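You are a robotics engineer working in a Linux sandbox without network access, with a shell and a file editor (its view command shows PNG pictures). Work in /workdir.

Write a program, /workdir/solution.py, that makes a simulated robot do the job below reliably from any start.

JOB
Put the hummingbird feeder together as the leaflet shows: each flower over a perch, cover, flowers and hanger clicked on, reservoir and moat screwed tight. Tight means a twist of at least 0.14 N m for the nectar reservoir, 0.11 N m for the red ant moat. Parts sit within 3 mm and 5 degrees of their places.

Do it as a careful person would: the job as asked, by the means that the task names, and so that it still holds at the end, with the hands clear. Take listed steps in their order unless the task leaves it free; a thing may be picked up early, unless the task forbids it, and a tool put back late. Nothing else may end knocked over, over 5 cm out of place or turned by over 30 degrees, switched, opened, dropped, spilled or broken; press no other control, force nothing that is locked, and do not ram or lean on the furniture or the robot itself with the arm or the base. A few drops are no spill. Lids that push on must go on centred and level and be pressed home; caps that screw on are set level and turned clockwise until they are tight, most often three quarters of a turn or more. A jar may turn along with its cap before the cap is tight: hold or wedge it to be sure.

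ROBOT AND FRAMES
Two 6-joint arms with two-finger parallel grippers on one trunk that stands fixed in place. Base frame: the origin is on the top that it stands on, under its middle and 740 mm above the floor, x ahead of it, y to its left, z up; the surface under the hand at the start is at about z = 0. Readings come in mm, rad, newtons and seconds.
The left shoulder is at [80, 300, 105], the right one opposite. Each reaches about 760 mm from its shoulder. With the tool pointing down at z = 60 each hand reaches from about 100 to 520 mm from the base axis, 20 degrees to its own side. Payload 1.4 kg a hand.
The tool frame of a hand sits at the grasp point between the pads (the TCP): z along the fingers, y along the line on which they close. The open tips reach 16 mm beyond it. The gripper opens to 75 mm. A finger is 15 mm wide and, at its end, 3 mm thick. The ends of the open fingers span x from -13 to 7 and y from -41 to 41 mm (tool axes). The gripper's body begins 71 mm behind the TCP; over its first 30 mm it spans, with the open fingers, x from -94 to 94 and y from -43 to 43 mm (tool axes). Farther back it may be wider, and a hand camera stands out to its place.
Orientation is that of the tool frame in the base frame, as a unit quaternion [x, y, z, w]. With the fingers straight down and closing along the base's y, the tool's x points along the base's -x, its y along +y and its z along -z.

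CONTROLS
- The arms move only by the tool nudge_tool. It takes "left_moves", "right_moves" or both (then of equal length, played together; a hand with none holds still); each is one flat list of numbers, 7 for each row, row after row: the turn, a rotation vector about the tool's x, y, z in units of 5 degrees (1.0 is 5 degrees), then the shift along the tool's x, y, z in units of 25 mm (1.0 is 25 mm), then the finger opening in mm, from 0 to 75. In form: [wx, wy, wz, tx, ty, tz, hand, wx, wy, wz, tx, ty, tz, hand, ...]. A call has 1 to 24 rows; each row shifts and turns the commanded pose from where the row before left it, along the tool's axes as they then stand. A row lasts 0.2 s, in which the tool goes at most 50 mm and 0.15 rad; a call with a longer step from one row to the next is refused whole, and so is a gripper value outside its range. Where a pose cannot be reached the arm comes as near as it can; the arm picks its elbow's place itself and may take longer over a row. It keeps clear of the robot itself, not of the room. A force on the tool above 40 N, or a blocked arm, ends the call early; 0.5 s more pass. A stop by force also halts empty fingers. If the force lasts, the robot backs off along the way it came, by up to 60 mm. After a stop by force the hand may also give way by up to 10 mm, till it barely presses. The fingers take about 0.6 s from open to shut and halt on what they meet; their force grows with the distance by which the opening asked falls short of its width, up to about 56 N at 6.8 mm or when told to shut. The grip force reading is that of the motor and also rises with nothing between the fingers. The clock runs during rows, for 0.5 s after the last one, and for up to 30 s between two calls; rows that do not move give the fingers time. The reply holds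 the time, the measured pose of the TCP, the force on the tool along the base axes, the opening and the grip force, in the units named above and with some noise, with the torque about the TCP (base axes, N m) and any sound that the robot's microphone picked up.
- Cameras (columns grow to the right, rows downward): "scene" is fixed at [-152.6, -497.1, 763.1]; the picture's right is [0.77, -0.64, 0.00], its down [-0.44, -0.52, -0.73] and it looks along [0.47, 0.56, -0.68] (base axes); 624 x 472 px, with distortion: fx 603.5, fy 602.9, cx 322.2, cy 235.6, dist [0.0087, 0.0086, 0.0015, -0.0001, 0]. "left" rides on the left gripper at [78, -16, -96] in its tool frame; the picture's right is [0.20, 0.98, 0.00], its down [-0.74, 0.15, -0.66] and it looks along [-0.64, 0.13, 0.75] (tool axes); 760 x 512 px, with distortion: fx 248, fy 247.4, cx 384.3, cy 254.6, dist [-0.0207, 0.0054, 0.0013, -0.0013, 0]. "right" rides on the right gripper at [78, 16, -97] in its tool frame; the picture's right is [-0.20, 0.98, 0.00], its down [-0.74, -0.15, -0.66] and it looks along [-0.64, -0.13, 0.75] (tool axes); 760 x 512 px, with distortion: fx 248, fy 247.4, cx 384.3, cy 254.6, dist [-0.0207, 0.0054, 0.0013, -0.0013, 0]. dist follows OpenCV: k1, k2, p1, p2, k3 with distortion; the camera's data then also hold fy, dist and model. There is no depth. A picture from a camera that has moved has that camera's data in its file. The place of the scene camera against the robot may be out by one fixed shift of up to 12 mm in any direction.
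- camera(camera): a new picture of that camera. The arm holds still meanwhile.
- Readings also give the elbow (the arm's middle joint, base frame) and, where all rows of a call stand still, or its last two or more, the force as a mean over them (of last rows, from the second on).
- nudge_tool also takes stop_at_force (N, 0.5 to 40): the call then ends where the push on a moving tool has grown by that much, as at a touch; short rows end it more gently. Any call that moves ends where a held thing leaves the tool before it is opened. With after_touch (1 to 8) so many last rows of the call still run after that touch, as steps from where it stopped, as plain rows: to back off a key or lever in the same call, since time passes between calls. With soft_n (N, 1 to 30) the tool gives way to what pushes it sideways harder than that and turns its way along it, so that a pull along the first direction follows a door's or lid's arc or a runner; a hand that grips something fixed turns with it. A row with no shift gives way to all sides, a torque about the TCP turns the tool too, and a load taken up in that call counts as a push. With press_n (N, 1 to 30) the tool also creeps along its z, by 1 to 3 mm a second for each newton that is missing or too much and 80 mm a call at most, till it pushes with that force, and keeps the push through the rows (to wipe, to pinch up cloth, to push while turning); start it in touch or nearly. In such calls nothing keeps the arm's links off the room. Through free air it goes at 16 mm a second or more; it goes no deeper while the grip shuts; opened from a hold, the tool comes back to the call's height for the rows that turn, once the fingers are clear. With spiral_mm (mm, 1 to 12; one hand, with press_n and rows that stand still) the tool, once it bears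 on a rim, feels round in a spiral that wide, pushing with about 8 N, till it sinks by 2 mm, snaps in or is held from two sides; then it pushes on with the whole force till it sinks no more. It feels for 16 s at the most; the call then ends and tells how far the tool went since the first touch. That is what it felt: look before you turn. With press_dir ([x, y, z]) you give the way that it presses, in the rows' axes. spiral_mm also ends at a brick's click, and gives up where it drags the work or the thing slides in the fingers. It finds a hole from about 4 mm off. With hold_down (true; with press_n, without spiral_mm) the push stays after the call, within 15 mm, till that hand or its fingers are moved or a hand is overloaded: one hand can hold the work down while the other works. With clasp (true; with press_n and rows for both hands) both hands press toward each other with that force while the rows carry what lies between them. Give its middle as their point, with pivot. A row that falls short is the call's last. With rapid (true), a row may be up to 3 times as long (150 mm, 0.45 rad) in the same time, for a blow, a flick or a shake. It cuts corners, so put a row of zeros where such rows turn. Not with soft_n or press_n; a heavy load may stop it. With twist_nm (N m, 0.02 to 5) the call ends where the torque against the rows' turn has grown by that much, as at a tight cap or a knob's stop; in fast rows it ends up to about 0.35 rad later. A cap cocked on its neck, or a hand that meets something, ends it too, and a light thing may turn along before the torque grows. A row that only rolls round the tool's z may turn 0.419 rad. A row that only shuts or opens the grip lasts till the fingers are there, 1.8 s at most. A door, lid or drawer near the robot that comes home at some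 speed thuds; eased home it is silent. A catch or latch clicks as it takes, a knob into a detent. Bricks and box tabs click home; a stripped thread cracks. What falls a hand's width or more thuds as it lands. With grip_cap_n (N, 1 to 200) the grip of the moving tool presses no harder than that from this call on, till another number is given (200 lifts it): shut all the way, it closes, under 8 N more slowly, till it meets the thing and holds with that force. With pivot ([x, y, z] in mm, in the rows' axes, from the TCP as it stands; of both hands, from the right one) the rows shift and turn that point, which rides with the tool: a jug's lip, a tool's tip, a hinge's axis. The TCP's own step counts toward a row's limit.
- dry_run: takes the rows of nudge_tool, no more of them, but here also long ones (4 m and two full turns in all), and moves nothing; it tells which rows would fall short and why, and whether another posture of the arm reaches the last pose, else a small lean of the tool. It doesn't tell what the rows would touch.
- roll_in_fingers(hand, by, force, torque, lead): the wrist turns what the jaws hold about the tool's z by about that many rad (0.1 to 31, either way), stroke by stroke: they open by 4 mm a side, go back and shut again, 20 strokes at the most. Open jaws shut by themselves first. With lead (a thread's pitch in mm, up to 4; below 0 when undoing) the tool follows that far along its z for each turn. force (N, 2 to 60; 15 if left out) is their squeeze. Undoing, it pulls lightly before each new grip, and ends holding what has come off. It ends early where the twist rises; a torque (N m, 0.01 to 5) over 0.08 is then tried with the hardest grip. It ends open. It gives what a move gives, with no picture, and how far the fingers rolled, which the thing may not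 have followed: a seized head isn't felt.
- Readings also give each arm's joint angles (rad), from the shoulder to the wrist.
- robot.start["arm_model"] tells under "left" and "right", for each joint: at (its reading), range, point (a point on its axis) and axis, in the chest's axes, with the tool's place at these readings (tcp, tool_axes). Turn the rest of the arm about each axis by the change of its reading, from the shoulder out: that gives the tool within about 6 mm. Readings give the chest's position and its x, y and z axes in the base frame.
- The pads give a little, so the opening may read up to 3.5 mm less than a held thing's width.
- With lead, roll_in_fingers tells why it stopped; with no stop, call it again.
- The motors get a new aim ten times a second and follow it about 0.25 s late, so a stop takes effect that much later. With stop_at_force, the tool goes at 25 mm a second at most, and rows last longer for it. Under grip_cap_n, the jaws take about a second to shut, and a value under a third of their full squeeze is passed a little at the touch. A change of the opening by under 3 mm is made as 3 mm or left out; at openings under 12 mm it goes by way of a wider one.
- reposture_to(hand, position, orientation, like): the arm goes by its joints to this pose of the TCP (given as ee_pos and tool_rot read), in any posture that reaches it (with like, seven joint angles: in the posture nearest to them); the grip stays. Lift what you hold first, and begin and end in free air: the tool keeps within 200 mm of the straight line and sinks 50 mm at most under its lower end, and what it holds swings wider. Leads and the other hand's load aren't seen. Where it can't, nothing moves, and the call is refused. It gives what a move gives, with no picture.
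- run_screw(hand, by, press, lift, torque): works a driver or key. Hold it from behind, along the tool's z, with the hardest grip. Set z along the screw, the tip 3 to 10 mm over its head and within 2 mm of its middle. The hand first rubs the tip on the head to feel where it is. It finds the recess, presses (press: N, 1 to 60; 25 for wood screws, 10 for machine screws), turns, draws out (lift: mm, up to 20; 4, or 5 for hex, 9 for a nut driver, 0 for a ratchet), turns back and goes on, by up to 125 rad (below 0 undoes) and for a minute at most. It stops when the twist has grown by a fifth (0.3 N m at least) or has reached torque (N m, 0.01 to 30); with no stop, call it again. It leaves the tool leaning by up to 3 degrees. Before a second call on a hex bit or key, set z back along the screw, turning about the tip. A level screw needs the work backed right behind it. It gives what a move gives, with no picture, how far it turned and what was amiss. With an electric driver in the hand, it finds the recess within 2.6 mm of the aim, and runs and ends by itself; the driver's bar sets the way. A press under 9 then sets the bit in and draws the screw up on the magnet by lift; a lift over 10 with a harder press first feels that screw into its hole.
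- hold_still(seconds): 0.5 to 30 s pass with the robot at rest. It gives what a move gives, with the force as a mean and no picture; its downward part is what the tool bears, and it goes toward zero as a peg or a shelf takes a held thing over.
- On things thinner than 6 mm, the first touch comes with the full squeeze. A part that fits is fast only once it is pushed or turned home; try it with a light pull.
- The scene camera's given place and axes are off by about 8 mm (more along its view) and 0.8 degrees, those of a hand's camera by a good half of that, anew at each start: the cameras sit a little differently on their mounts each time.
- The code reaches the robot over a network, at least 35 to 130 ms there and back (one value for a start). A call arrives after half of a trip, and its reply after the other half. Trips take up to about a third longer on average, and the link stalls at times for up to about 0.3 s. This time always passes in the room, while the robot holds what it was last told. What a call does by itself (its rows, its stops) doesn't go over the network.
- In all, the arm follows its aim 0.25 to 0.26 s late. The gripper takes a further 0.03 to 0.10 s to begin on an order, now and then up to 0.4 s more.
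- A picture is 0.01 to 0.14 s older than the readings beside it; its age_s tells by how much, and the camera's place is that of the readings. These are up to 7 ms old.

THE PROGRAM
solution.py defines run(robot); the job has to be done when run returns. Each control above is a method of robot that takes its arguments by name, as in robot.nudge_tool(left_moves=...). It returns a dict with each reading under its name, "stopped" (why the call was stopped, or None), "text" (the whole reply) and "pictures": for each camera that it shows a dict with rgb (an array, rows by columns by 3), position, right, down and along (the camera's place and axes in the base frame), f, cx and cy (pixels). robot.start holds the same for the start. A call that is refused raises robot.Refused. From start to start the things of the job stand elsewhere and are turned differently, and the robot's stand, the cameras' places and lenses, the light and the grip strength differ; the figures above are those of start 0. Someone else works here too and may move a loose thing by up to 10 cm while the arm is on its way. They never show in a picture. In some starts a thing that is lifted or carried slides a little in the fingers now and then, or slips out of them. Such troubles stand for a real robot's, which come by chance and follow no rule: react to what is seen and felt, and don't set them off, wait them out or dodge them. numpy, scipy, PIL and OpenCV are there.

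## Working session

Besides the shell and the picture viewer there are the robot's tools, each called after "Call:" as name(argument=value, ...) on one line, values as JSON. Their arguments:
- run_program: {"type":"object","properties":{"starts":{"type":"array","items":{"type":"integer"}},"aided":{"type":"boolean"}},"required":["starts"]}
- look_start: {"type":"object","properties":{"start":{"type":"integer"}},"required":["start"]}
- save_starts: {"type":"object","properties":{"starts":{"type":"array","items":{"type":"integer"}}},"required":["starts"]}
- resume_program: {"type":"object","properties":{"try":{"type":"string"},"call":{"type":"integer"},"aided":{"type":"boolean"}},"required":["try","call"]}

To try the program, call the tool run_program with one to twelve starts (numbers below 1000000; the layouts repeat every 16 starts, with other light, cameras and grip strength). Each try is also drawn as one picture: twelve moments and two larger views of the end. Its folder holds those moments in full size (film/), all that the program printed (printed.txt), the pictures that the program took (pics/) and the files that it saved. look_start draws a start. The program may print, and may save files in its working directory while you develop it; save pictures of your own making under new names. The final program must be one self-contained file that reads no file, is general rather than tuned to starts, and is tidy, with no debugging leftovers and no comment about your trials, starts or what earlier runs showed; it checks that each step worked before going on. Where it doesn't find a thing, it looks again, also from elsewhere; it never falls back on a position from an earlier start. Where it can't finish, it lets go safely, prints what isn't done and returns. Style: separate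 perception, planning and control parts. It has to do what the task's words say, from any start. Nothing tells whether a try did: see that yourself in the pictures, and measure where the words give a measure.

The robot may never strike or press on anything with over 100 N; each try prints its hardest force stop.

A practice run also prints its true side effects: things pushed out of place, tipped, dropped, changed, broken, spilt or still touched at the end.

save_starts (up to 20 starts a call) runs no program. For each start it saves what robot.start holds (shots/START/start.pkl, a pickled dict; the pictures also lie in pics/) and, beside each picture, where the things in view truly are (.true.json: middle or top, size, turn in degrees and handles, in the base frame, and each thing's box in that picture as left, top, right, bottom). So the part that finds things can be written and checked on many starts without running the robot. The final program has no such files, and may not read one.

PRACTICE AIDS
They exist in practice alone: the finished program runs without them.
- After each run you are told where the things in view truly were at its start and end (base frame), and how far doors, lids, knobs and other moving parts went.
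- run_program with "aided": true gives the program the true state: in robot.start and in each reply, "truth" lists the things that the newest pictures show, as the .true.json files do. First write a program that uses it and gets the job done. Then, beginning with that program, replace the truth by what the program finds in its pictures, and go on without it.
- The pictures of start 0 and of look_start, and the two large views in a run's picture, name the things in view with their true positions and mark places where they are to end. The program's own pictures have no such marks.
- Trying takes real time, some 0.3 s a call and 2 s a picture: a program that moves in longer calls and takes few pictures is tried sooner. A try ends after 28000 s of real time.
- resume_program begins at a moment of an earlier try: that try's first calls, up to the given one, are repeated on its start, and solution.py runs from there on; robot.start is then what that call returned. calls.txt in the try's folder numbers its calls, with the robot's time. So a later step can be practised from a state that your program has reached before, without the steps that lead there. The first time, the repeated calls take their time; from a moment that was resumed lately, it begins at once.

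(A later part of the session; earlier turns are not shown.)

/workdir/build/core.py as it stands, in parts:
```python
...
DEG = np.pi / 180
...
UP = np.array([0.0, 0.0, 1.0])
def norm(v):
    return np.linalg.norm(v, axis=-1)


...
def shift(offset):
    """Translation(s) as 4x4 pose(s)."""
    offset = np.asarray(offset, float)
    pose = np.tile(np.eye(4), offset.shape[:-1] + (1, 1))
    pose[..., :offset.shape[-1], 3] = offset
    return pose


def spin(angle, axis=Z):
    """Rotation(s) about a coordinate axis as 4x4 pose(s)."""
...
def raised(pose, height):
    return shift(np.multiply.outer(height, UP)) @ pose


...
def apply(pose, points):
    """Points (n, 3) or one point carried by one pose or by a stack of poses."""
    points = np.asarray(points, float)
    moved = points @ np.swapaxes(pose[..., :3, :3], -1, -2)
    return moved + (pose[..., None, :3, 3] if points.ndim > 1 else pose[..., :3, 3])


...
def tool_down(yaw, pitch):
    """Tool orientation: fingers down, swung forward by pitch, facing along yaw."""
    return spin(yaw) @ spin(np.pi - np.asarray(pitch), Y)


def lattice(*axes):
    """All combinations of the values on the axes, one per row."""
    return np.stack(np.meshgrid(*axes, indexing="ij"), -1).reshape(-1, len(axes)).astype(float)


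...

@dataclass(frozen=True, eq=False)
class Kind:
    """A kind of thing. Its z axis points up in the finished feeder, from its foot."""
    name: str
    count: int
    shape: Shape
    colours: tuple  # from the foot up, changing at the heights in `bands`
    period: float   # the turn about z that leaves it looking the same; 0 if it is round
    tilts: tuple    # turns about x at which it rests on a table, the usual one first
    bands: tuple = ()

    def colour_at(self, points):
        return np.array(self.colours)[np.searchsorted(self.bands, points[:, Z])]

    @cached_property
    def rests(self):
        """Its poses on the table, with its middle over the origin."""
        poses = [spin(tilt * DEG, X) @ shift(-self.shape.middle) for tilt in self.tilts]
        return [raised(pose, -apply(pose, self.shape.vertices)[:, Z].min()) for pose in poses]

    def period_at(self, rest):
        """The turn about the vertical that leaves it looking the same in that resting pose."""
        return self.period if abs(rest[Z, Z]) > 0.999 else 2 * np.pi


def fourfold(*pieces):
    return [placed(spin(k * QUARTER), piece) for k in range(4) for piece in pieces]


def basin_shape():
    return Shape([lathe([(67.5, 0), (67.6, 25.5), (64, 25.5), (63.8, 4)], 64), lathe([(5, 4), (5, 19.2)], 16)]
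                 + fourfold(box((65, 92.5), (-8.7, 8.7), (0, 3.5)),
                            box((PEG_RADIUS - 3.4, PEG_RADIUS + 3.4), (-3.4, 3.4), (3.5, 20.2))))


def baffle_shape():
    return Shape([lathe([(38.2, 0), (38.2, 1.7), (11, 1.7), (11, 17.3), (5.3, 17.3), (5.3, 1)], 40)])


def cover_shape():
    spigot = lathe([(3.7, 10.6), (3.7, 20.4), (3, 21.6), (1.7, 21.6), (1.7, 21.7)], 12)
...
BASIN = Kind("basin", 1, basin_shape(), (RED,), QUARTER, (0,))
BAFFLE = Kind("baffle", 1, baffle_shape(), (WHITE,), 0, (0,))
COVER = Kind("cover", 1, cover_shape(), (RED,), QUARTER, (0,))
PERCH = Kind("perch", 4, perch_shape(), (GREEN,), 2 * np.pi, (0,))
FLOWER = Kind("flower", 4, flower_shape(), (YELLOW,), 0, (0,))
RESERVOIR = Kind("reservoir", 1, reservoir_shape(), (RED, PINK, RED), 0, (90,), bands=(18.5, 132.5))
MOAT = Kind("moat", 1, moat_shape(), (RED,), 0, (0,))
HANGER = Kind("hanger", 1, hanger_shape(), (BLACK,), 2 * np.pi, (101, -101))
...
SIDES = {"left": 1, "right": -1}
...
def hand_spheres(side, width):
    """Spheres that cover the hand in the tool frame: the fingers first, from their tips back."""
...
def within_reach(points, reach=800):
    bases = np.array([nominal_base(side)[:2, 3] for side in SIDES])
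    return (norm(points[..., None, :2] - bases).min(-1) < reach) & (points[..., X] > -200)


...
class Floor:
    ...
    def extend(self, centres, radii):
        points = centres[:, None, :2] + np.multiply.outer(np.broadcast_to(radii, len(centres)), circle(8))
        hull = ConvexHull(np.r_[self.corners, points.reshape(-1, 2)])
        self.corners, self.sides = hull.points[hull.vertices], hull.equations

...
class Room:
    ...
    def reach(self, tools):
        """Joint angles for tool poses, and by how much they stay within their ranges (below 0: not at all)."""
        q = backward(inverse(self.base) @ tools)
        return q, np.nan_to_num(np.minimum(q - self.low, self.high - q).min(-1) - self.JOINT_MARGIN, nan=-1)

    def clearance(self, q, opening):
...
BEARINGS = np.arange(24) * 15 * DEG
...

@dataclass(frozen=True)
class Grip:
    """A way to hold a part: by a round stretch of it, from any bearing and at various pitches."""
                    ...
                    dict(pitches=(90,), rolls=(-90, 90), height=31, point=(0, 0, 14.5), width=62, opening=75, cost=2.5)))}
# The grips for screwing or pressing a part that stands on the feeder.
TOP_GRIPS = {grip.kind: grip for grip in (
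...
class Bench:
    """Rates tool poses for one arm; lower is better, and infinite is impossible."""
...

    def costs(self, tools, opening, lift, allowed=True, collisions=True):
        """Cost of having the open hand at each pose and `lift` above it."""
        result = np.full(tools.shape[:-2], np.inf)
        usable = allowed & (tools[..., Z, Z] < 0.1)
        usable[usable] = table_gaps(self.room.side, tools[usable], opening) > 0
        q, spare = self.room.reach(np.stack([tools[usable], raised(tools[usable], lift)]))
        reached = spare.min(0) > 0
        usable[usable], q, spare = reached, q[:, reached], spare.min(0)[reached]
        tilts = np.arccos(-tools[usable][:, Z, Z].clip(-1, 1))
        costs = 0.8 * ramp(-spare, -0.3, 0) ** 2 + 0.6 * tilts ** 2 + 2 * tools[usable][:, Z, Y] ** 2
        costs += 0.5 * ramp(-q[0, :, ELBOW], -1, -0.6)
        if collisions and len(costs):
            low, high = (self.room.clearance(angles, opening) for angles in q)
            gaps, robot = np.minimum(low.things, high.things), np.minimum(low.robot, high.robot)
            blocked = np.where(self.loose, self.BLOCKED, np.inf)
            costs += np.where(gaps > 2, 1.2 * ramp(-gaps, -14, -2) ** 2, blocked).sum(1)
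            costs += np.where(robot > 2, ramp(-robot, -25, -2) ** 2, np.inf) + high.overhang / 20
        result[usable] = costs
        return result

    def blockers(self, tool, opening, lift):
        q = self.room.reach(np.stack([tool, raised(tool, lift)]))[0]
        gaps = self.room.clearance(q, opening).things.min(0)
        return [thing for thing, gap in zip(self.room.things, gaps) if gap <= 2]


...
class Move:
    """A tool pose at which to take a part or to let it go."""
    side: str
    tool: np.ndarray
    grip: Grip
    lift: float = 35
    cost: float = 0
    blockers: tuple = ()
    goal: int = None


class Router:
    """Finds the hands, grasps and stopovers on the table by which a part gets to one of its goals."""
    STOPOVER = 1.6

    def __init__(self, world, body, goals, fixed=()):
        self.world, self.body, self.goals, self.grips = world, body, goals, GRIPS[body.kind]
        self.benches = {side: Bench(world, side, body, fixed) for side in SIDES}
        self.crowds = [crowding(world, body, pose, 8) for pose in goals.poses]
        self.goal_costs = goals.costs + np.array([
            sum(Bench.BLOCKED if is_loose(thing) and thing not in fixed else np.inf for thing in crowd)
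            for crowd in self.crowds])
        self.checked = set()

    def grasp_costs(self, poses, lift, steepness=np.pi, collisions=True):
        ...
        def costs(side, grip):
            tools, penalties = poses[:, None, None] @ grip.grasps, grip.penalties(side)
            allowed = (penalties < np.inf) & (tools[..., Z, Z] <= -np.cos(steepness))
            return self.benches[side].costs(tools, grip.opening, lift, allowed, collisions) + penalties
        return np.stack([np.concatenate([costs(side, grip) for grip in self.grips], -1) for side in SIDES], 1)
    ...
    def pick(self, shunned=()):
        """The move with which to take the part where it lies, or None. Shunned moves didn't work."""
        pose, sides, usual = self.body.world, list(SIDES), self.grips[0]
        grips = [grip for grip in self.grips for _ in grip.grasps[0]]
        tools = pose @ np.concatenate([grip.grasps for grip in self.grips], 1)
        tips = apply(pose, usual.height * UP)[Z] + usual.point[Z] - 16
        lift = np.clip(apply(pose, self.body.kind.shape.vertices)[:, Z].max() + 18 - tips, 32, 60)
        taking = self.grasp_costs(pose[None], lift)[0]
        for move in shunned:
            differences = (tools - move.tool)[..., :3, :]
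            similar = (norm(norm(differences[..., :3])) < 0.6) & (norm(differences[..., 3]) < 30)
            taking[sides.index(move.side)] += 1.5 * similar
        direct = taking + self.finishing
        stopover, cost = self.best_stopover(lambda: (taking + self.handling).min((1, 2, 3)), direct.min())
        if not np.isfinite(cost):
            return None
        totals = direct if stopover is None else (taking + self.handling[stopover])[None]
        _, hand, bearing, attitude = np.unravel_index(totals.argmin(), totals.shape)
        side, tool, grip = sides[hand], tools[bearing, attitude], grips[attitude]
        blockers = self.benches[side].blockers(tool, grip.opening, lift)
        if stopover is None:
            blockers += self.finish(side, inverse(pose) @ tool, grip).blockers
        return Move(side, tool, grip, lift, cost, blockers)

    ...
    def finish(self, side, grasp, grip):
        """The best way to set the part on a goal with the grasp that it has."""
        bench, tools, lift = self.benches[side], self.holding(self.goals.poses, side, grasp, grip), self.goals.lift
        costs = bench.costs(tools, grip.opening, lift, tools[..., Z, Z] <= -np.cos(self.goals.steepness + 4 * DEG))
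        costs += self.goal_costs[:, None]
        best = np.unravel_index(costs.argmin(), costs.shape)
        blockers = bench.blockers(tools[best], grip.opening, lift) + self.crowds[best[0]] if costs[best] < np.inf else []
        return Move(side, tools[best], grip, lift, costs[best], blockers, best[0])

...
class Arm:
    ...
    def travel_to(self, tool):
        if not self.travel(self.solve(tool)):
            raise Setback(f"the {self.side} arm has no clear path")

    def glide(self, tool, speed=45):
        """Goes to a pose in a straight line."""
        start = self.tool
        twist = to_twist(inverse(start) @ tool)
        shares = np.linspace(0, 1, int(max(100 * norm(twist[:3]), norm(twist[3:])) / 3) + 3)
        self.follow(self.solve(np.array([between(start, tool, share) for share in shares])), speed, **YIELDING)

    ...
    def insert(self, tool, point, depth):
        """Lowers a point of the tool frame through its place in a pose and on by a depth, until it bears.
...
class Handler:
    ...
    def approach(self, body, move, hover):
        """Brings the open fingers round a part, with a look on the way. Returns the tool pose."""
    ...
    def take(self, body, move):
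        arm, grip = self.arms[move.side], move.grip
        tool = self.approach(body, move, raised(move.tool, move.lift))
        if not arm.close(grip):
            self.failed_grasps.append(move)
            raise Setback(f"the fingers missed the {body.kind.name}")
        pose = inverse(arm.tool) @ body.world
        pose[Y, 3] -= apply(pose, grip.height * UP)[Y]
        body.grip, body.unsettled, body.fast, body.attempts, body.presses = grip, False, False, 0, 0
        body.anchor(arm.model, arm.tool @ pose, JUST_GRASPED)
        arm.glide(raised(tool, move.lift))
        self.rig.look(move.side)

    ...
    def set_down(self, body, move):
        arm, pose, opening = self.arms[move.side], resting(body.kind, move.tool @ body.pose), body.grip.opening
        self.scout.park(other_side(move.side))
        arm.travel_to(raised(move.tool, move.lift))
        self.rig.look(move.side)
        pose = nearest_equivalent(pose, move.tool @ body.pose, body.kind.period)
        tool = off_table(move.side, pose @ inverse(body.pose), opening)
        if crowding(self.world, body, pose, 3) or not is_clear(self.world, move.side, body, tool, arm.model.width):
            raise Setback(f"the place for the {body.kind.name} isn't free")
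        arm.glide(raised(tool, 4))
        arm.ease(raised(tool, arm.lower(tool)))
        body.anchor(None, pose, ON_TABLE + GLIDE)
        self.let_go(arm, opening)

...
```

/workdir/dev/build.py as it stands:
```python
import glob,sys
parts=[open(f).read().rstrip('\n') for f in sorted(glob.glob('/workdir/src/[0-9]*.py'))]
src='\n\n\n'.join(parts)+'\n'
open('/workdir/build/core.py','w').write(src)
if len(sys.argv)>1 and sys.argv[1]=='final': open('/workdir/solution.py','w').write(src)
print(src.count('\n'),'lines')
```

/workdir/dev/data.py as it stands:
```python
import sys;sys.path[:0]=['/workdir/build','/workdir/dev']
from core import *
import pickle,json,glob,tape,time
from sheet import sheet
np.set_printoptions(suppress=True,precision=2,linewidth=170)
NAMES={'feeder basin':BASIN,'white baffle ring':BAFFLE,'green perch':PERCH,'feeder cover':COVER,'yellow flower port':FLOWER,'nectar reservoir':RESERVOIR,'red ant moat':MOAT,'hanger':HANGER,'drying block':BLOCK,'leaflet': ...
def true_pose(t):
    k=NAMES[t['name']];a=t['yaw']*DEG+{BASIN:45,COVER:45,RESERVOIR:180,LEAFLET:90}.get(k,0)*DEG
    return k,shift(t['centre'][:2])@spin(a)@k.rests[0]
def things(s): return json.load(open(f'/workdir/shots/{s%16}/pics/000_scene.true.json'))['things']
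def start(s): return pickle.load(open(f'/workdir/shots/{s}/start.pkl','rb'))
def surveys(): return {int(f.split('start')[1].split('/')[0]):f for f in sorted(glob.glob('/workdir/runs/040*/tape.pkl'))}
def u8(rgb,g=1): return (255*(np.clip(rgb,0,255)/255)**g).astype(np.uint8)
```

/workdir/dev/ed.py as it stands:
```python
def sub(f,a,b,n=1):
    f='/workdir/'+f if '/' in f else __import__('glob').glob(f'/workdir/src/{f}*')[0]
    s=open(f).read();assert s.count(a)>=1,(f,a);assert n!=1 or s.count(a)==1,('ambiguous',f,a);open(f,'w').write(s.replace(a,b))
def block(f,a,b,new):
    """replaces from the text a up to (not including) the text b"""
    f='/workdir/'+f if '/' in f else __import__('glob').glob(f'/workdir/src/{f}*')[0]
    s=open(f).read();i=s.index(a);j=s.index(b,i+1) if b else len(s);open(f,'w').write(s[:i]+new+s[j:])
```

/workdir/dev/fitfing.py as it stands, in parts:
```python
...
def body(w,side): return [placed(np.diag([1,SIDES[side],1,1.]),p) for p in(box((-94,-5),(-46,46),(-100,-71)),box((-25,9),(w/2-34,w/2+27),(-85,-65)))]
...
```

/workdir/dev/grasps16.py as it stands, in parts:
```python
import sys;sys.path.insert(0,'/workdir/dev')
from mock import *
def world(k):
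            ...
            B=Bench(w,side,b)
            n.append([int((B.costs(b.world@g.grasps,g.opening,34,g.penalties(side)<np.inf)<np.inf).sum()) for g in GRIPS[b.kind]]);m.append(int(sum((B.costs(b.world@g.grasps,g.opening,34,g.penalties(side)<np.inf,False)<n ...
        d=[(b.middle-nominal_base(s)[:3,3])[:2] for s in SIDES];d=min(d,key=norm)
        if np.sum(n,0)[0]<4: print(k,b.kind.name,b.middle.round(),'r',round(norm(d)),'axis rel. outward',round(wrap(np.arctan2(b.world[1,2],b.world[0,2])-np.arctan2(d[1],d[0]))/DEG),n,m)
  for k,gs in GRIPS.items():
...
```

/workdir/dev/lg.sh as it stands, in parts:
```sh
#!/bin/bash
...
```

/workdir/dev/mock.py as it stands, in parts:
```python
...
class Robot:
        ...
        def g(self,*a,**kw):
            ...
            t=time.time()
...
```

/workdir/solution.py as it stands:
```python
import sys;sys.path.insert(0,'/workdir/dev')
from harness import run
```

```bash
cd /workdir/dev; cat > /tmp/e.py <<'E'
import sys;sys.path.insert(0,'/workdir/dev')
from ed import *
block('65','@dataclass(frozen=True)\nclass Grip','# The grips for screwing','''@dataclass(frozen=True, eq=False)
class Grip:
    """A way to hold a part: by a round stretch of it, from any bearing and at various pitches."""
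    kind: Kind
    height: float        # where on the part's axis the pads close
    point: tuple         # the same point in the tool frame
    width: float
    opening: float
    force: float
    pitches: tuple       # degrees between the tool and the part's axis
    rolls: tuple = (0,)  # degrees about the tool's z
    cost: float = 0
    slant: float = 0     # how far the hand draws back for each millimetre that it lifts
    lean: float = 0      # for a stretch that is round about another axis: degrees between the two

    @cached_property
    def grasps(self):
        """Tool poses in the part's frame, by bearing and attitude."""
        pitch, roll = lattice(self.pitches, self.rolls).T * DEG
        return (raised(spin(self.lean * DEG, X), self.height) @ tool_down(BEARINGS[:, None], pitch) @ spin(roll)
                @ shift(-np.array(self.point)))

    @lru_cache(maxsize=None)
    def penalties(self, side):
        """The cost of each grasp; infinite if the hand would touch the part elsewhere, or miss it."""
        def gaps(opening):
            hand = hand_spheres(side, round(opening))
            points = apply(self.grasps.reshape(-1, 4, 4), hand[:, :3])
            return self.kind.shape.gaps(points, hand[:, 3], 3).min(1).reshape(self.grasps.shape[:2])
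        usable = (np.minimum(gaps(self.opening), gaps(self.width + 7)) > 1.2) & (gaps(self.width) < 0.5)
        return np.where(usable, self.cost, np.inf)

    def lifted(self, tools, lift):
        return raised(shift(-self.slant * lift * tools[..., :3, Z] * [1, 1, 0]) @ tools, lift)


def with_makeshifts(usual, *changes):
    """The usual grip on a part, and variants of it for a part that lies awkwardly."""
    return (usual, *[replace(usual, **{"cost": 1, **change}) for change in changes])


FROM_ABOVE = (-30, -20, -10, 0, 10, 20, 28, 36, 43, 49)
GRIPS = {grips[0].kind: grips for grips in (
    with_makeshifts(Grip(BASIN, 15.2, (0, 0, 8), 10, 32, 45, FROM_ABOVE)),
    with_makeshifts(Grip(BAFFLE, 13.5, (0, 0, 8), 21, 40, 35, FROM_ABOVE)),
    with_makeshifts(Grip(COVER, 23, (0, 0, 8), 37.6, 58, 45, FROM_ABOVE)),
    with_makeshifts(Grip(PERCH, 13, (0, 0, 8), 15.6, 32, 30, FROM_ABOVE)),
    with_makeshifts(Grip(FLOWER, 18, (0, 0, 8), 26.7, 42, 40, FROM_ABOVE)),
    with_makeshifts(Grip(RESERVOIR, 92, (0, 0, 1), 58, 75, 25, (50, 58, 66, 74, 82, 90, 105, 120, 135)),
                    dict(pitches=(-60, -75, -90, -105, -120)),
                    dict(pitches=(-90, 66, 90, 120), height=62, point=(0, 0, 5)),
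                    dict(pitches=(-90, 66, 90, 120), height=110, point=(0, 0, 5))),
    with_makeshifts(Grip(MOAT, 13, (0, 0, 7), 49, 68, 25, FROM_ABOVE)),
    with_makeshifts(Grip(HANGER, 12.5, (0, 0, 10), 16.8, 34, 25, (60, 68, 76, 84, 92, 104)),
                    dict(pitches=(-68, -92, -104, 104, 116), height=13, point=(3, 0, 13)),
                    dict(pitches=(-56, -68, -80), point=(-6, 0, 11)),
                    dict(pitches=(-130, -115, -100, -85, 100, 115, 130, 140, 150), height=1.5, point=(-2, 0, 10),
                         width=29, opening=46, cost=1.5),
                    dict(pitches=(90,), rolls=(-90, 90), height=31, point=(0, 0, 14.5), width=62, opening=75,
                         cost=2.5)))}


def far_grip(kind, height, cost=2, **changes):
    """A grip with the fingertips and a hand that is nearly flat."""
    usual = dict(point=(4.5, 0, 14), pitches=(50, 53, 56, 59, 62, 65), rolls=(-34, -18, 0, 18, 34), slant=0.7)
    return replace(GRIPS[kind][0], height=height, cost=cost, **{**usual, **changes})


# Further grips for a part that lies far away.
FAR_GRIPS = (
    far_grip(BAFFLE, 14.5), far_grip(COVER, 25.5), far_grip(PERCH, 16),
    far_grip(FLOWER, 18, 1, point=(3, 0, 12), rolls=(0,)), far_grip(FLOWER, 18.5),
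    far_grip(FLOWER, 19.5, 3, point=(5.5, 0, 17.5)),
    far_grip(MOAT, 20, 1, point=(3, 0, 12), rolls=(0,)), far_grip(MOAT, 35, width=7.7, opening=24),
    far_grip(RESERVOIR, 75, point=(0, 0, 8), pitches=(25, 35, 45, 135, 145, 155), rolls=(-30, 0, 30)),
    *[far_grip(HANGER, 45.9, 3, point=(3, 13.9 * side, 14), width=4.5, opening=17, lean=lean, rolls=(0,),
               pitches=(20, 28, 36, 43, 50, 56)) for side in (-1, 1) for lean in (-90, 90)])
''')
sub('65','''    def costs(self, tools, opening, lift, allowed=True, collisions=True):
        """Cost of having the open hand at each pose and `lift` above it."""
        result = np.full(tools.shape[:-2], np.inf)
''','''    def costs(self, tools, grip, lift, allowed=True, collisions=True):
        """Cost of having the open hand at each pose and `lift` above it."""
        result, opening = np.full(tools.shape[:-2], np.inf), grip.opening
''')
sub('65','np.stack([tools[usable], raised(tools[usable], lift)])','np.stack([tools[usable], grip.lifted(tools[usable], lift)])')
sub('65','''    def blockers(self, tool, opening, lift):
        q = self.room.reach(np.stack([tool, raised(tool, lift)]))[0]
        gaps = self.room.clearance(q, opening).things.min(0)''','''    def blockers(self, tool, grip, lift):
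        q = self.room.reach(np.stack([tool, grip.lifted(tool, lift)]))[0]
        gaps = self.room.clearance(q, grip.opening).things.min(0)''')
sub('65','.costs(tools, grip.opening, ','.costs(tools, grip, ',2)
sub('65','.blockers(tool, grip.opening, lift)','.blockers(tool, grip, lift)')
sub('65','bench.blockers(tools[best], grip.opening, lift)','bench.blockers(tools[best], grip, lift)')
sub('65','''        self.benches = {side: Bench(world, side, body, fixed) for side in SIDES}
''','''        if not body.parent and not within_reach(body.middle, 520):
            self.grips += tuple(grip for grip in FAR_GRIPS if grip.kind is body.kind)
        self.benches = {side: Bench(world, side, body, fixed) for side in SIDES}
''')
sub('65','''    goal: int = None
''','''    goal: int = None

    @property
    def hover(self):
        return self.grip.lifted(self.tool, self.lift)
''')
sub('80','self.approach(body, move, raised(move.tool, move.lift))','self.approach(body, move, move.hover)')
sub('80','pose[Y, 3] -= apply(pose, grip.height * UP)[Y]','pose[Y, 3] += grip.point[Y] - apply(pose, grip.height * UP)[Y]')
sub('80','arm.glide(raised(tool, move.lift))','arm.glide(grip.lifted(tool, move.lift))')
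sub('80','arm.travel_to(raised(move.tool, move.lift))','arm.travel_to(move.hover)',2)
sub('dev/grasps16.py','B.costs(b.world@g.grasps,g.opening,','B.costs(b.world@g.grasps,g,',2)
sub('dev/grasps16.py','for g in GRIPS[b.kind]','for g in GRIPS[b.kind]+tuple(g for g in FAR_GRIPS if g.kind is b.kind and not within_reach(b.middle,520))',2)
sub('dev/grasps16.py','if np.sum(n,0)[0]<4:','if np.sum(n)<8 or norm(d)>570:')
E
python3 /tmp/e.py; cd ..; python3 dev/build.py; grep -n "def within_reach" -A3 src/*.py; export OMP_NUM_THREADS=1; timeout 500 python3 dev/grasps16.py | cut -c1-220; cat > /tmp/far.py <<'E'
import sys;sys.path.insert(0,'/workdir/dev')
from grasps16 import *
w=world(0);keep=w.bodies;out={}
for b in keep:
    if b.kind not in GRIPS or b.kind.name in out: continue
    w.bodies=[b];res=[]
    for yaw in range(0,360,45):
        r=540
        while r<800:
            b.pose=shift([60+r,300,0])@spin(yaw*DEG)@b.kind.rests[0];w.floor.extend(np.array([[900,300.]]),100);B=Bench(w,'left',b)
            if sum(int((B.costs(b.world@g.grasps,g,34,g.penalties('left')<np.inf)<np.inf).sum()) for g in GRIPS[b.kind]+tuple(g for g in FAR_GRIPS if g.kind is b.kind))<1: break
            r+=5
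        res.append(r-5)
        if b.kind.period<2 and b.kind is not RESERVOIR: break
    out[b.kind.name]=res
print(out)
E
python3 /tmp/far.py
```

```text
2973 lines
src/45_search.py:15:def within_reach(points, reach=800):
src/45_search.py-16-    bases = np.array([nominal_base(side)[:2, 3] for side in SIDES])
src/45_search.py-17-    return (norm(points[..., None, :2] - bases).min(-1) < reach) & (points[..., X] > -200)
src/45_search.py-18-
1 hanger [483. 250.   9.] r 426 axis rel. outward 180 [[0, 0, 2, 1, 0], [0, 0, 0, 0, 0]] [3, 0]
3 reservoir [ 489. -365.   29.] r 434 axis rel. outward -177 [[0, 0, 0, 0], [0, 0, 0, 1]] [0, 12]
3 moat [ 623. -413.   20.] r 574 axis rel. outward 11 [[0, 0, 0], [13, 10, 101]] [0, 166]
5 perch [ 142. -243.   10.] r 100 axis rel. outward -35 [[2], [5]] [28, 90]
6 moat [ 686. -269.   20.] r 627 axis rel. outward -3 [[0, 0, 0], [8, 10, 91]] [0, 125]
8 moat [608.   7.  20.] r 621 axis rel. outward 28 [[1, 3, 64], [8, 10, 101]] [126, 123]
9 hanger [620. 431.   9.] r 575 axis rel. outward -49 [[0, 0, 0, 2, 0, 6, 0, 4, 0], [0, 0, 0, 0, 0, 0, 0, 0, 0]] [12, 0]
11 perch [ 651. -447.   10.] r 609 axis rel. outward 14 [[0, 0], [16, 97]] [0, 113]
11 flower [ 760. -203.   11.] r 707 axis rel. outward -8 [[0, 0, 0, 0], [0, 0, 3, 5]] [0, 24]
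11 moat [ 731. -283.   20.] r 671 axis rel. outward -1 [[0, 0, 0], [0, 5, 51]] [0, 68]
11 hanger [ 416. -154.    9.] r 385 axis rel. outward -152 [[0, 0, 0, 0, 0], [0, 0, 2, 3, 0]] [0, 5]
12 perch [ 142. -346.   10.] r 94 axis rel. outward 29 [[0], [2]] [4, 84]
13 moat [ 649. -223.   20.] r 594 axis rel. outward -7 [[0, 0, 0], [14, 11, 88]] [0, 153]
14 flower [ 702. -351.   11.] r 644 axis rel. outward 5 [[0, 0, 0, 0], [3, 10, 83, 108]] [0, 204]
14 flower [ 667. -245.   11.] r 609 axis rel. outward -5 [[0, 0, 0, 0], [7, 8, 77, 100]] [0, 264]
14 moat [ 729. -177.   20.] r 680 axis rel. outward -10 [[0, 0, 0], [0, 3, 40]] [0, 49]
15 perch [142. 341.  10.] r 92 axis rel. outward -27 [[3], [0]] [83, 1]
reservoir [[24, 24, 24, 24, 24, 24, 24, 24, 24], [24, 24, 24, 24, 24], [24, 24, 24, 24], [24, 24, 24, 24]]
hanger [[10, 12, 24, 24, 24, 0], [0, 0, 0, 24, 24], [24, 24, 24], [24, 24, 24, 24, 24, 24, 24, 24, 24], [24, 24]]
{'basin': [660], 'baffle': [700], 'perch': [720, 715, 705, 695, 690, 695, 705, 715], 'cover': [710], 'flower': [735], 'reservoir': [550, 670, 690, 670, 550, 605, 585, 605], 'moat': [725], 'hanger': [635, 650, 695, 650, 635, 690, 680, 680]}
```

```bash
cd /workdir/dev; cat > /tmp/e.py <<'E'
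import sys;sys.path.insert(0,'/workdir/dev')
from ed import *
sub('65','''height=110, point=(0, 0, 5))),''','''height=110, point=(0, 0, 5)),
                    dict(pitches=(-115, -90, 90, 115, 140), height=9, point=(-2, 0, 6), width=27.7, opening=48,
                         force=50, cost=3)),''')
E
python3 /tmp/e.py; cd ..; python3 dev/build.py; export OMP_NUM_THREADS=1;python3 /tmp/far.py; (timeout 280 python3 dev/mock.py 14,3 2>&1 | tail -6 | cut -c1-300) & (timeout 280 python3 dev/mock.py 9,11 2>&1 | tail -6 | cut -c1-300); wait
```

```text
2975 lines
{'basin': [660], 'baffle': [700], 'perch': [720, 715, 705, 695, 690, 695, 705, 715], 'cover': [710], 'flower': [735], 'reservoir': [550, 770, 735, 770, 550, 605, 585, 605], 'moat': [725], 'hanger': [635, 650, 695, 650, 635, 690, 680, 680]}
   ! 16 Trying again: no flower in sight.
   ! 1 Giving up: no flower in sight. Not done: flower, reservoir, moat, hanger.
L11 36s calls 329 pics 104 sim 732s worst (np.float64(15.5), 133, 'right') site [310.  10.] {'travel': 18, 'pick': 15, 'place': 0}
   bas:L0 vL0 baf:L0 >L0 cov:L0 >L0 per:R10 >R10 per:R0 >R0 per:R10 >R10 per:R43 vR43 STOW flo:R0 vR0 per:L0 >L0 flo:R0 >R0 flo:R0 >R0 flo:R28 >R28 flo:R62 flo:R56 flo:R62 flo:R56 flo:R62 flo:R56 flo:R62 flo:R56 flo:R62 flo:R56 flo:R62 flo:R56 flo:R62 flo:R56 flo:R62 flo:R56
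   ! 16 Trying again: the fingers missed the flower.
   ! 1 Giving up: the fingers missed the flower. Not done: flower, reservoir, moat, hanger.
L14 56s calls 490 pics 140 sim 1084s worst (np.float64(9.3), 163, 'right') site [285. -15.] {'travel': 34, 'pick': 17, 'place': 1}
   bas:R0 vR0 baf:R0 >R0 cov:L10 >L10 per:R20 >R20 per:L10 vL10 per:L0 >L0 per:R20 vR20 per:Rnan >R0 per:R20 vR20 STOW han:R25 vR25 per:L10 >L10 flo:R0 >R0 flo:R30 >R30 flo:R43 vR43 flo:R0 >R0 flo:R49 vR49 flo:L0 >L0 res:R21 >R75 topR20 moa:R53 moa:R53 moa:R53 moa:R62 moa:R53 moa:R53 moa:R62 moa:R53
   ! 16 Trying again: the fingers missed the moat.
   ! 1 Giving up: the fingers missed the moat. Not done: moat, hanger.
L3 58s calls 536 pics 129 sim 1225s worst (np.float64(11.4), 498, 'right') site [280. -15.] {'travel': 44, 'pick': 8, 'place': 1}
   bas:R0 vR0 baf:R10 >R10 cov:L0 >L0 per:R20 >R20 per:L30 >L30 per:R0 vR0 per:R0 >R0 per:L20 vL20 per:L0 >L0 flo:R0 >R0 flo:R10 >R10 flo:R20 >R20 flo:R20 >R20 res:R15 vR0 res:R32 >R58 topR20 moa:R43 >R43 topR32 han:R15 vR15 han:L33 >L68 topL28
```

```bash
cd /workdir; grep -n "def close\|missed\|width" dev/mock.py | cut -c1-260; dev/pp <<'E'
for g in GRIPS[RESERVOIR][-1:]+FAR_GRIPS: print(g.kind.name,g.height,np.isfinite(g.penalties('left')).sum(0).tolist())
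E
```

```text
24:            if s.w[side]!=getattr(s,'held'+side,None): s.w[side]=near[3].width if near[0]<6 else 0;setattr(s,'held'+side,s.w[side])
31:            g=-SIDES[x];d[x+'_joint angles']=[g*q[0],q[1],0,q[2],q[3],g*q[4]+np.pi/2,g*q[5]];d[x+'_ee_pos']=(nominal_base(x)@forward(q))[:3,3];d[x+'_grip_width']=s.w[x];d[x+'_wrist_force']=[0,0,0];d[x+'_wrist_torque']=[0,0,s.twist]
reservoir 9 [0, 0, 0, 0, 24]
baffle 14.5 [0, 24, 24, 24, 0, 0, 24, 24, 24, 0, 0, 24, 24, 24, 0, 0, 24, 24, 24, 0, 0, 24, 24, 24, 0, 0, 24, 24, 24, 0]
cover 25.5 [0, 24, 24, 24, 0, 0, 24, 24, 24, 0, 0, 24, 24, 24, 0, 0, 24, 24, 24, 0, 0, 24, 24, 24, 0, 0, 24, 24, 24, 0]
perch 16 [22, 24, 24, 24, 22, 22, 24, 24, 24, 22, 22, 24, 24, 24, 22, 0, 24, 24, 24, 0, 0, 24, 24, 24, 0, 0, 24, 24, 24, 0]
flower 18 [24, 24, 24, 24, 24, 24]
flower 18.5 [24, 24, 24, 24, 24, 24, 24, 24, 24, 24, 24, 24, 24, 24, 24, 24, 24, 24, 24, 24, 24, 24, 24, 24, 24, 24, 24, 24, 24, 24]
flower 19.5 [24, 24, 24, 24, 24, 24, 24, 24, 24, 24, 24, 24, 24, 24, 24, 24, 24, 24, 24, 24, 24, 24, 24, 24, 24, 24, 24, 24, 24, 24]
moat 20 [24, 24, 24, 24, 24, 24]
moat 35 [0, 24, 24, 24, 0, 0, 24, 24, 24, 0, 0, 24, 24, 24, 0, 0, 24, 24, 24, 0, 0, 24, 24, 24, 0, 0, 24, 24, 24, 0]
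reservoir 75 [0, 24, 0, 0, 24, 0, 0, 24, 0, 0, 24, 0, 0, 24, 0, 0, 24, 0]
hanger 45.9 [20, 20, 19, 20, 20, 1]
hanger 45.9 [20, 20, 20, 20, 19, 3]
hanger 45.9 [20, 20, 20, 20, 19, 3]
hanger 45.9 [20, 20, 19, 20, 20, 1]
```

```bash
cd /workdir; sed -n 21,23p dev/mock.py | cut -c1-330; sed -i 's/height=9, point=(-2, 0, 6), width=27.7/height=6.5, point=(1, 0, 11), width=27.7/' src/65_grasps.py; python3 dev/build.py; python3 /tmp/far.py
```

```text
        s.q[side]=Q[-1];w=s.job.world;arm=w.arms[side];tool=arm.base.world@forward(Q[-1]+arm.errors(Q[-1]))
        near=min(((norm(apply(b.world,g.height*UP)-apply(tool,g.point)),i,b,g) for i,b in enumerate(w.bodies) if b.kind in GRIPS for g in GRIPS[b.kind]+((TOP_GRIPS[b.kind],) if b.kind in TOP_GRIPS else ())),key=lambda x:x[0])
        if rows[-1,6]==0:
2975 lines
{'basin': [660], 'baffle': [700], 'perch': [720, 715, 705, 695, 690, 695, 705, 715], 'cover': [710], 'flower': [735], 'reservoir': [725, 795, 745, 795, 725, 605, 585, 605], 'moat': [725], 'hanger': [635, 650, 695, 650, 635, 690, 680, 680]}
```

```bash
cd /workdir; sed -i 's/for g in GRIPS\[b.kind\]+((TOP/for g in GRIPS[b.kind]+tuple(g for g in FAR_GRIPS if g.kind is b.kind)+((TOP/' dev/mock.py; cat dev/limit.json; cat solution.py
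```

```text
{"setbacks":8}
import sys;sys.path.insert(0,'/workdir/dev')
from harness import run
```

Call:
run_program(starts=[18,20,21,23,26,30], aided=true)

```text
start 18: the program ran to its end; ended at 1572 s after 774 calls; force stops 0; side effects: none; picture: runs/052_start18/film.png
truly, at the start (base frame, mm): feeder basin middle [314.0, -204.0, 13.0], turned -180.0 degrees; white baffle ring middle [157.0, -186.0, 9.0], turned -79.0 degrees; green perch middle [139.0, 99.0, 10.0], turned -38.0 degrees; green perch middle [451.0, 212.0, 10.0], turned 80.0 degrees; green perch middle [81.0, -445.0, 10.0], turned 22.0 degrees; feeder cover middle [406.0, 51.0, 15.0], turned -97.0 degrees; yellow flower port middle [159.0, -83.0, 11.0], turned -35.0 degrees; yellow flower port middle [274.0, -363.0, 11.0], turned 137.0 degrees; yellow flower port middle [253.0, -100.0, 11.0], turned -9.0 degrees; yellow flower port middle [176.0, -308.0, 11.0], turned -62.0 degrees; nectar reservoir middle [327.0, -576.0, 29.0], turned -34.0 degrees; red ant moat middle [449.0, -163.0, 20.0], turned 38.0 degrees; hanger middle [329.0, -76.0, 8.0], turned 2.0 degrees; drying block middle [410.0, -350.0, 13.0], turned -90.0 degrees; leaflet middle [614.0, -180.0, 133.0], turned -90.0 degrees
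truly, at the end (base frame, mm): feeder basin middle [315.0, 69.0, 13.0], turned 87.0 degrees; white baffle ring middle [315.0, 68.0, 13.0], turned 157.0 degrees; green perch middle [250.0, 141.0, 14.0], turned 132.0 degrees; green perch middle [381.0, -4.0, 14.0], turned -48.0 degrees; green perch middle [243.0, 3.0, 14.0], turned -138.0 degrees; green perch middle [388.0, 134.0, 14.0], turned 42.0 degrees; feeder cover middle [315.0, 69.0, 34.0], turned 87.0 degrees; yellow flower port middle [283.0, 105.0, 41.0], turned -111.0 degrees; yellow flower port middle [279.0, 36.0, 41.0], turned -93.0 degrees; yellow flower port middle [348.0, 32.0, 41.0], turned 125.0 degrees; yellow flower port middle [352.0, 101.0, 41.0], turned -151.0 degrees; nectar reservoir middle [315.0, 69.0, 107.0], turned 109.0 degrees; red ant moat middle [315.0, 69.0, 189.0], turned 87.0 degrees; hanger middle [315.0, 68.0, 229.0], turned 89.0 degrees; drying block middle [410.0, -350.0, 13.0], turned -90.0 degrees; leaflet middle [614.0, -180.0, 133.0], turned -90.0 degrees
[746] the fingers missed the hanger. [773] The feeder is put together. 
calls 774 pics 159 clock 1572 real 1218 cpu 154

start 20: the program ran to its end; ended at 1480 s after 705 calls; force stops 0; side effects: none; picture: runs/052_start20/film.png
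truly, at the start (base frame, mm): feeder basin middle [422.0, 68.0, 13.0], turned 2.0 degrees; white baffle ring middle [205.0, 199.0, 9.0], turned 176.0 degrees; green perch middle [248.0, 330.0, 10.0], turned -98.0 degrees; green perch middle [287.0, 492.0, 10.0], turned 3.0 degrees; green perch middle [432.0, -394.0, 10.0], turned -50.0 degrees; green perch middle [332.0, -291.0, 10.0], turned 117.0 degrees; feeder cover middle [588.0, 364.0, 15.0], turned -161.0 degrees; yellow flower port middle [443.0, -237.0, 11.0], turned -141.0 degrees; yellow flower port middle [477.0, -54.0, 11.0], turned -85.0 degrees; yellow flower port middle [139.0, -88.0, 11.0], turned -62.0 degrees; yellow flower port middle [323.0, -113.0, 11.0], turned 134.0 degrees; nectar reservoir middle [234.0, 2.0, 29.0], turned 16.0 degrees; red ant moat middle [357.0, -216.0, 20.0], turned -20.0 degrees; hanger middle [281.0, 121.0, 8.0], turned -105.0 degrees; drying block middle [460.0, -150.0, 13.0], turned -90.0 degrees; leaflet middle [660.0, 25.0, 133.0], turned -91.0 degrees
truly, at the end (base frame, mm): feeder basin middle [253.0, 8.0, 13.0], turned -107.0 degrees; green perch middle [208.0, 94.0, 14.0], turned 118.0 degrees; green perch middle [299.0, -79.0, 14.0], turned -62.0 degrees; green perch middle [167.0, -38.0, 14.0], turned -152.0 degrees; green perch middle [340.0, 53.0, 14.0], turned 28.0 degrees; feeder cover middle [253.0, 8.0, 34.0], turned 70.0 degrees; yellow flower port middle [233.0, 52.0, 42.0], turned -158.0 degrees; yellow flower port middle [298.0, 28.0, 41.0], turned -163.0 degrees; yellow flower port middle [274.0, -37.0, 42.0], turned 15.0 degrees; yellow flower port middle [209.0, -13.0, 41.0], turned -151.0 degrees; nectar reservoir middle [253.0, 8.0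, 107.0], turned 107.0 degrees; red ant moat middle [253.0, 8.0, 189.0], turned 6.0 degrees; hanger middle [253.0, 8.0, 229.0], turned -2.0 degrees; drying block middle [460.0, -150.0, 13.0], turned -90.0 degrees
[682] the fingers missed the hanger. [703] The feeder is put together. 
calls 705 pics 136 clock 1480 real 1161 cpu 160

start 21: the program ran to its end; ended at 1374 s after 685 calls; force stops 0; side effects: none; picture: runs/052_start21/film.png
truly, at the start (base frame, mm): feeder basin middle [332.0, -14.0, 13.0], turned -94.0 degrees; white baffle ring middle [307.0, 214.0, 9.0], turned 155.0 degrees; green perch middle [495.0, 65.0, 10.0], turned 79.0 degrees; green perch middle [344.0, 437.0, 10.0], turned -78.0 degrees; green perch middle [142.0, -243.0, 10.0], turned -77.0 degrees; green perch middle [259.0, -201.0, 10.0], turned 31.0 degrees; feeder cover middle [497.0, 467.0, 15.0], turned -127.0 degrees; yellow flower port middle [387.0, -356.0, 11.0], turned 127.0 degrees; yellow flower port middle [276.0, -307.0, 11.0], turned -122.0 degrees; yellow flower port middle [497.0, -362.0, 11.0], turned 151.0 degrees; nectar reservoir middle [452.0, -119.0, 28.0], turned -85.0 degrees; red ant moat middle [584.0, -359.0, 20.0], turned -84.0 degrees; hanger middle [128.0, -62.0, 8.0], turned -92.0 degrees; drying block middle [460.0, -200.0, 13.0], turned -90.0 degrees; leaflet middle [662.0, -18.0, 133.0], turned -91.0 degrees
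truly, at the end (base frame, mm): feeder basin middle [316.0, 1.0, 13.0], turned 142.0 degrees; white baffle ring middle [315.0, 1.0, 13.0], turned 56.0 degrees; green perch middle [328.0, -96.0, 14.0], turned -83.0 degrees; green perch middle [304.0, 98.0, 14.0], turned 97.0 degrees; green perch middle [413.0, 13.0, 14.0], turned 7.0 degrees; feeder cover middle [316.0, 1.0, 34.0], turned 142.0 degrees; yellow flower port middle [310.0, 50.0, 41.0], turned 3.0 degrees; yellow flower port middle [364.0, 7.0, 41.0], turned -152.0 degrees; yellow flower port middle [267.0, -4.0, 41.0], turned -9.0 degrees; yellow flower port middle [322.0, -47.0, 41.0], turned 107.0 degrees; nectar reservoir middle [316.0, 1.0, 107.0], turned 106.0 degrees; red ant moat middle [316.0, 1.0, 189.0], turned -26.0 degrees; hanger middle [316.0, 1.0, 229.0], turned 8.0 degrees; drying block middle [460.0, -200.0, 13.0], turned -90.0 degrees
[211] the perch isn't where it was. [659] the fingers missed the hanger. [683] The feeder is put together. 
calls 685 pics 133 clock 1374 real 1109 cpu 135

start 23: the program ran to its end; ended at 1477 s after 704 calls; force stops 0; side effects: none; picture: runs/052_start23/film.png
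truly, at the start (base frame, mm): feeder basin middle [275.0, 17.0, 13.0], turned -167.0 degrees; white baffle ring middle [102.0, 109.0, 9.0], turned -64.0 degrees; green perch middle [181.0, 258.0, 10.0], turned 146.0 degrees; green perch middle [552.0, 349.0, 10.0], turned -131.0 degrees; green perch middle [210.0, -396.0, 10.0], turned -130.0 degrees; green perch middle [418.0, -94.0, 10.0], turned -76.0 degrees; feeder cover middle [442.0, 209.0, 15.0], turned -95.0 degrees; yellow flower port middle [516.0, -287.0, 11.0], turned -113.0 degrees; yellow flower port middle [208.0, -148.0, 11.0], turned -103.0 degrees; yellow flower port middle [516.0, -345.0, 11.0], turned -176.0 degrees; yellow flower port middle [295.0, -169.0, 11.0], turned -116.0 degrees; nectar reservoir middle [358.0, -300.0, 29.0], turned 66.0 degrees; red ant moat middle [363.0, -175.0, 20.0], turned -46.0 degrees; hanger middle [460.0, 16.0, 8.0], turned -152.0 degrees; drying block middle [460.0, -200.0, 13.0], turned -90.0 degrees; leaflet middle [653.0, -64.0, 133.0], turned -90.0 degrees
truly, at the end (base frame, mm): feeder basin middle [296.0, 36.0, 13.0], turned 70.0 degrees; green perch middle [385.0, 78.0, 14.0], turned 25.0 degrees; green perch middle [338.0, -52.0, 14.0], turned -65.0 degrees; green perch middle [254.0, 125.0, 14.0], turned 115.0 degrees; green perch middle [208.0, -6.0, 14.0], turned -155.0 degrees; feeder cover middle [296.0, 36.0, 34.0], turned -20.0 degrees; yellow flower port middle [276.0, 81.0, 42.0], turned 138.0 degrees; yellow flower port middle [341.0, 57.0, 41.0], turned -31.0 degrees; yellow flower port middle [317.0, -8.0, 42.0], turned -151.0 degrees; yellow flower port middle [252.0, 16.0, 41.0], turned -46.0 degrees; nectar reservoir middle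 [296.0, 36.0, 107.0], turned 49.0 degrees; hanger middle [296.0, 36.0, 229.0], turned -16.0 degrees; drying block middle [460.0, -200.0, 13.0], turned -90.0 degrees
[639] the hanger didn't show plainly. [677] stopped in row 1 (left hand): the held thing left the tool; the commanded pose is now the measured one. [701] The feeder is put together. 
calls 704 pics 137 clock 1477 real 1181 cpu 185

start 26: the program ran to its end; ended at 1384 s after 672 calls; force stops 0; side effects: none; picture: runs/052_start26/film.png
truly, at the start (base frame, mm): feeder basin middle [240.0, 62.0, 13.0], turned 75.0 degrees; white baffle ring middle [218.0, 221.0, 9.0], turned -111.0 degrees; green perch middle [231.0, 385.0, 10.0], turned 123.0 degrees; green perch middle [35.0, 125.0, 10.0], turned -9.0 degrees; green perch middle [99.0, 50.0, 10.0], turned 2.0 degrees; green perch middle [508.0, -284.0, 10.0], turned -134.0 degrees; feeder cover middle [414.0, 318.0, 15.0], turned -1.0 degrees; yellow flower port middle [406.0, -5.0, 11.0], turned -14.0 degrees; yellow flower port middle [325.0, -392.0, 11.0], turned 78.0 degrees; yellow flower port middle [227.0, -83.0, 11.0], turned -159.0 degrees; yellow flower port middle [189.0, -332.0, 11.0], turned -126.0 degrees; nectar reservoir middle [460.0, 110.0, 29.0], turned 167.0 degrees; red ant moat middle [297.0, -271.0, 20.0], turned -36.0 degrees; hanger middle [284.0, -166.0, 8.0], turned 142.0 degrees; drying block middle [410.0, -150.0, 13.0], turned -90.0 degrees; leaflet middle [614.0, 20.0, 133.0], turned -90.0 degrees
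truly, at the end (base frame, mm): feeder basin middle [290.0, 28.0, 13.0], turned -91.0 degrees; white baffle ring middle [290.0, 28.0, 13.0], turned -79.0 degrees; green perch middle [358.0, -42.0, 14.0], turned -46.0 degrees; green perch middle [222.0, 99.0, 14.0], turned 134.0 degrees; green perch middle [220.0, -40.0, 14.0], turned -136.0 degrees; green perch middle [360.0, 97.0, 14.0], turned 44.0 degrees; feeder cover middle [290.0, 28.0, 34.0], turned 178.0 degrees; yellow flower port middle [257.0, 64.0, 42.0], turned -101.0 degrees; yellow flower port middle [326.0, 62.0, 41.0], turned 101.0 degrees; yellow flower port middle [254.0, -5.0, 41.0], turned 86.0 degrees; yellow flower port middle [324.0, -7.0, 41.0], turned 130.0 degrees; nectar reservoir middle [290.0, 28.0, 107.0], turned 97.0 degrees; red ant moat middle [290.0, 28.0, 189.0], turned -16.0 degrees; hanger middle [290.0, 29.0, 229.0], turned -19.0 degrees; drying block middle [410.0, -150.0, 13.0], turned -90.0 degrees
[669] The feeder is put together. 
calls 672 pics 133 clock 1384 real 1124 cpu 140

start 30: the program ran to its end; ended at 1601 s after 795 calls; force stops 0; side effects: none; picture: runs/052_start30/film.png
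truly, at the start (base frame, mm): feeder basin middle [376.0, -42.0, 13.0], turned -1.0 degrees; white baffle ring middle [260.0, -197.0, 9.0], turned 39.0 degrees; green perch middle [-29.0, 109.0, 10.0], turned 82.0 degrees; green perch middle [47.0, -90.0, 10.0], turned 147.0 degrees; green perch middle [494.0, -397.0, 10.0], turned 95.0 degrees; green perch middle [314.0, -360.0, 10.0], turned 16.0 degrees; feeder cover middle [189.0, 161.0, 15.0], turned 88.0 degrees; yellow flower port middle [613.0, -383.0, 11.0], turned 22.0 degrees; yellow flower port middle [702.0, -351.0, 11.0], turned 72.0 degrees; yellow flower port middle [350.0, -235.0, 11.0], turned -177.0 degrees; yellow flower port middle [667.0, -245.0, 11.0], turned -138.0 degrees; nectar reservoir middle [368.0, -428.0, 29.0], turned 63.0 degrees; red ant moat middle [729.0, -177.0, 20.0], turned 24.0 degrees; hanger middle [198.0, -109.0, 8.0], turned -123.0 degrees; drying block middle [537.0, -170.0, 13.0], turned -45.0 degrees; leaflet middle [561.0, 95.0, 133.0], turned -45.0 degrees
truly, at the end (base frame, mm): feeder basin middle [298.0, 17.0, 13.0], turned 75.0 degrees; green perch middle [249.0, 101.0, 14.0], turned 120.0 degrees; green perch middle [348.0, -68.0, 14.0], turned -60.0 degrees; green perch middle [214.0, -32.0, 14.0], turned -150.0 degrees; green perch middle [383.0, 66.0, 14.0], turned 30.0 degrees; feeder cover middle [298.0, 17.0, 35.0], turned -106.0 degrees; yellow flower port middle [341.0, 41.0, 42.0], turned 52.0 degrees; yellow flower port middle [322.0, -26.0, 42.0], turned 13.0 degrees; yellow flower port middle [255.0, -7.0, 42.0], turned 139.0 degrees; yellow flower port middle [274.0, 60.0, 42.0], turned -170.0 degrees; nectar reservoir middle [298.0,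 17.0, 108.0], turned 54.0 degrees; red ant moat middle [298.0, 17.0, 191.0], turned -15.0 degrees; hanger middle [298.0, 17.0, 230.0], turned -162.0 degrees; drying block middle [537.0, -170.0, 13.0], turned -45.0 degrees; leaflet middle [561.0, 95.0, 133.0], turned -45.0 degrees
[774] the right arm has no clear path. [793] The feeder is put together. 
calls 795 pics 158 clock 1600 real 1293 cpu 180
```

```bash
cd /workdir; bash dev/lg.sh 052_start18 722 760 | cut -c1-120 | grep -v "== CK"; for s in 18 20 21; do grep -B4 "close() -> False" runs/052_start$s/log.txt | cut -c1-100 | tail -3; done; echo; grep -h "Tz0\.[2-9]\|Tz-0\.[2-9]\|screw(\|HEARD" runs/052_start30/log.txt | sed -E 's/ +/ /g' | cut -c1-90
```

```text
722 LOOK right bafF! hanH[1.8 -0.7 -0.9] 
723 LOOK left bafF! hanH[1.5 -0.7 -0.9] 
725 LOOK right bafF! hanH[1.8 -1.2 -0.6] 
726 LOOK left bafF! hanH[1.6 -1.2 -0.6] 
731 insert(10.00) -> 7.69 
733 seek() -> 
737 LOOK right bafF! hanF~[-0.4 -0.4 -1.1] 
737 examine(hanger hanger@[303 67 229]) -> True 
737 press_again(hanger hanger@[303 67 229])
741 LOOK left bafF! 
746 close() -> False 
746 SETBACK the fingers missed the hanger
746 PRINT Trying again: the fingers missed the hanger.
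749 LOOK left bafF! 
749 press_again(hanger hanger@[303 68 230])
751 LOOK left bafF! 
757 press(hanger hanger@[303 68 230])
 745   1511     . l 3r F[-1.4  1.4 -1. ] Tz0.02 w39.3 z224.7
 746   1513     . l 3r F[ 1.  -0.7  1. ] Tz0.02 w26.4 z225.0
 746   1513  close() -> False 0.0s
 681   1423     . l 7r F[ 1.2 -2.7  0.8] Tz0.00 w38.0 z221.2
 682   1424     . l 3r F[-0.1 -1.2  1. ] Tz0.04 w26.4 z221.4
 682   1424  close() -> False 0.0s
 658   1311     . l 3r F[ 0.4 -0.6  1.7] Tz0.05 w38.2 z231.8
 659   1313     . l 3r F[-1.5  2.8 -0.8] Tz0.03 w26.5 z230.6
 659   1313  close() -> False 0.0s

 98 216 . l 7r F[-0.2 -0.6 21.4] Tz-0.07 w36.4 z43.6 HEARD snap
 331 638 . r 7r F[-0.1 1. 7. ] Tz0.02 w26.3 z52.6 HEARD snap
 371 706 . r 7r F[ 0.4 2.3 11.9] Tz0.02 w25.9 z52.9 HEARD snap
 414 778 . r 7r F[-2.9 -1.4 6.2] Tz0.00 w25.9 z57.0 HEARD snap
 458 850 . r 7r F[ 0.9 1.1 14.3] Tz0.01 w25.9 z52.8 HEARD snap
 487 901 screw(reservoir reservoir@[290. -10. 113.])
 551 1056 . r 10r F[0.4 0.1 8.1] Tz0.21 w57.2 z141.9
 552 1059 . r 10r F[ 1.1 -0.4 8.4] Tz0.42 w57.2 z140.6
 553 1061 . r 10r F[ 0. -2.5 6.6] Tz0.43 w56.9 z140.1
 608 1156 screw(moat moat@[291. -8. 192.])
 717 1407 . l 9r F[ 1.1 -1.4 6.1] Tz0.28 w47.9 z179.7
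 718 1409 . l 9r F[ 0.1 -1.3 9.6] Tz0.52 w47.9 z178.6
 748 1482 . r 2r F[-2.7 1.5 4.4] Tz-0.01 w16.9 z212.7 HEARD pop
 764 1514 . r 7r F[ 0.6 0.3 15.2] Tz-0.01 w16.9 z211.8 HEARD snap
```

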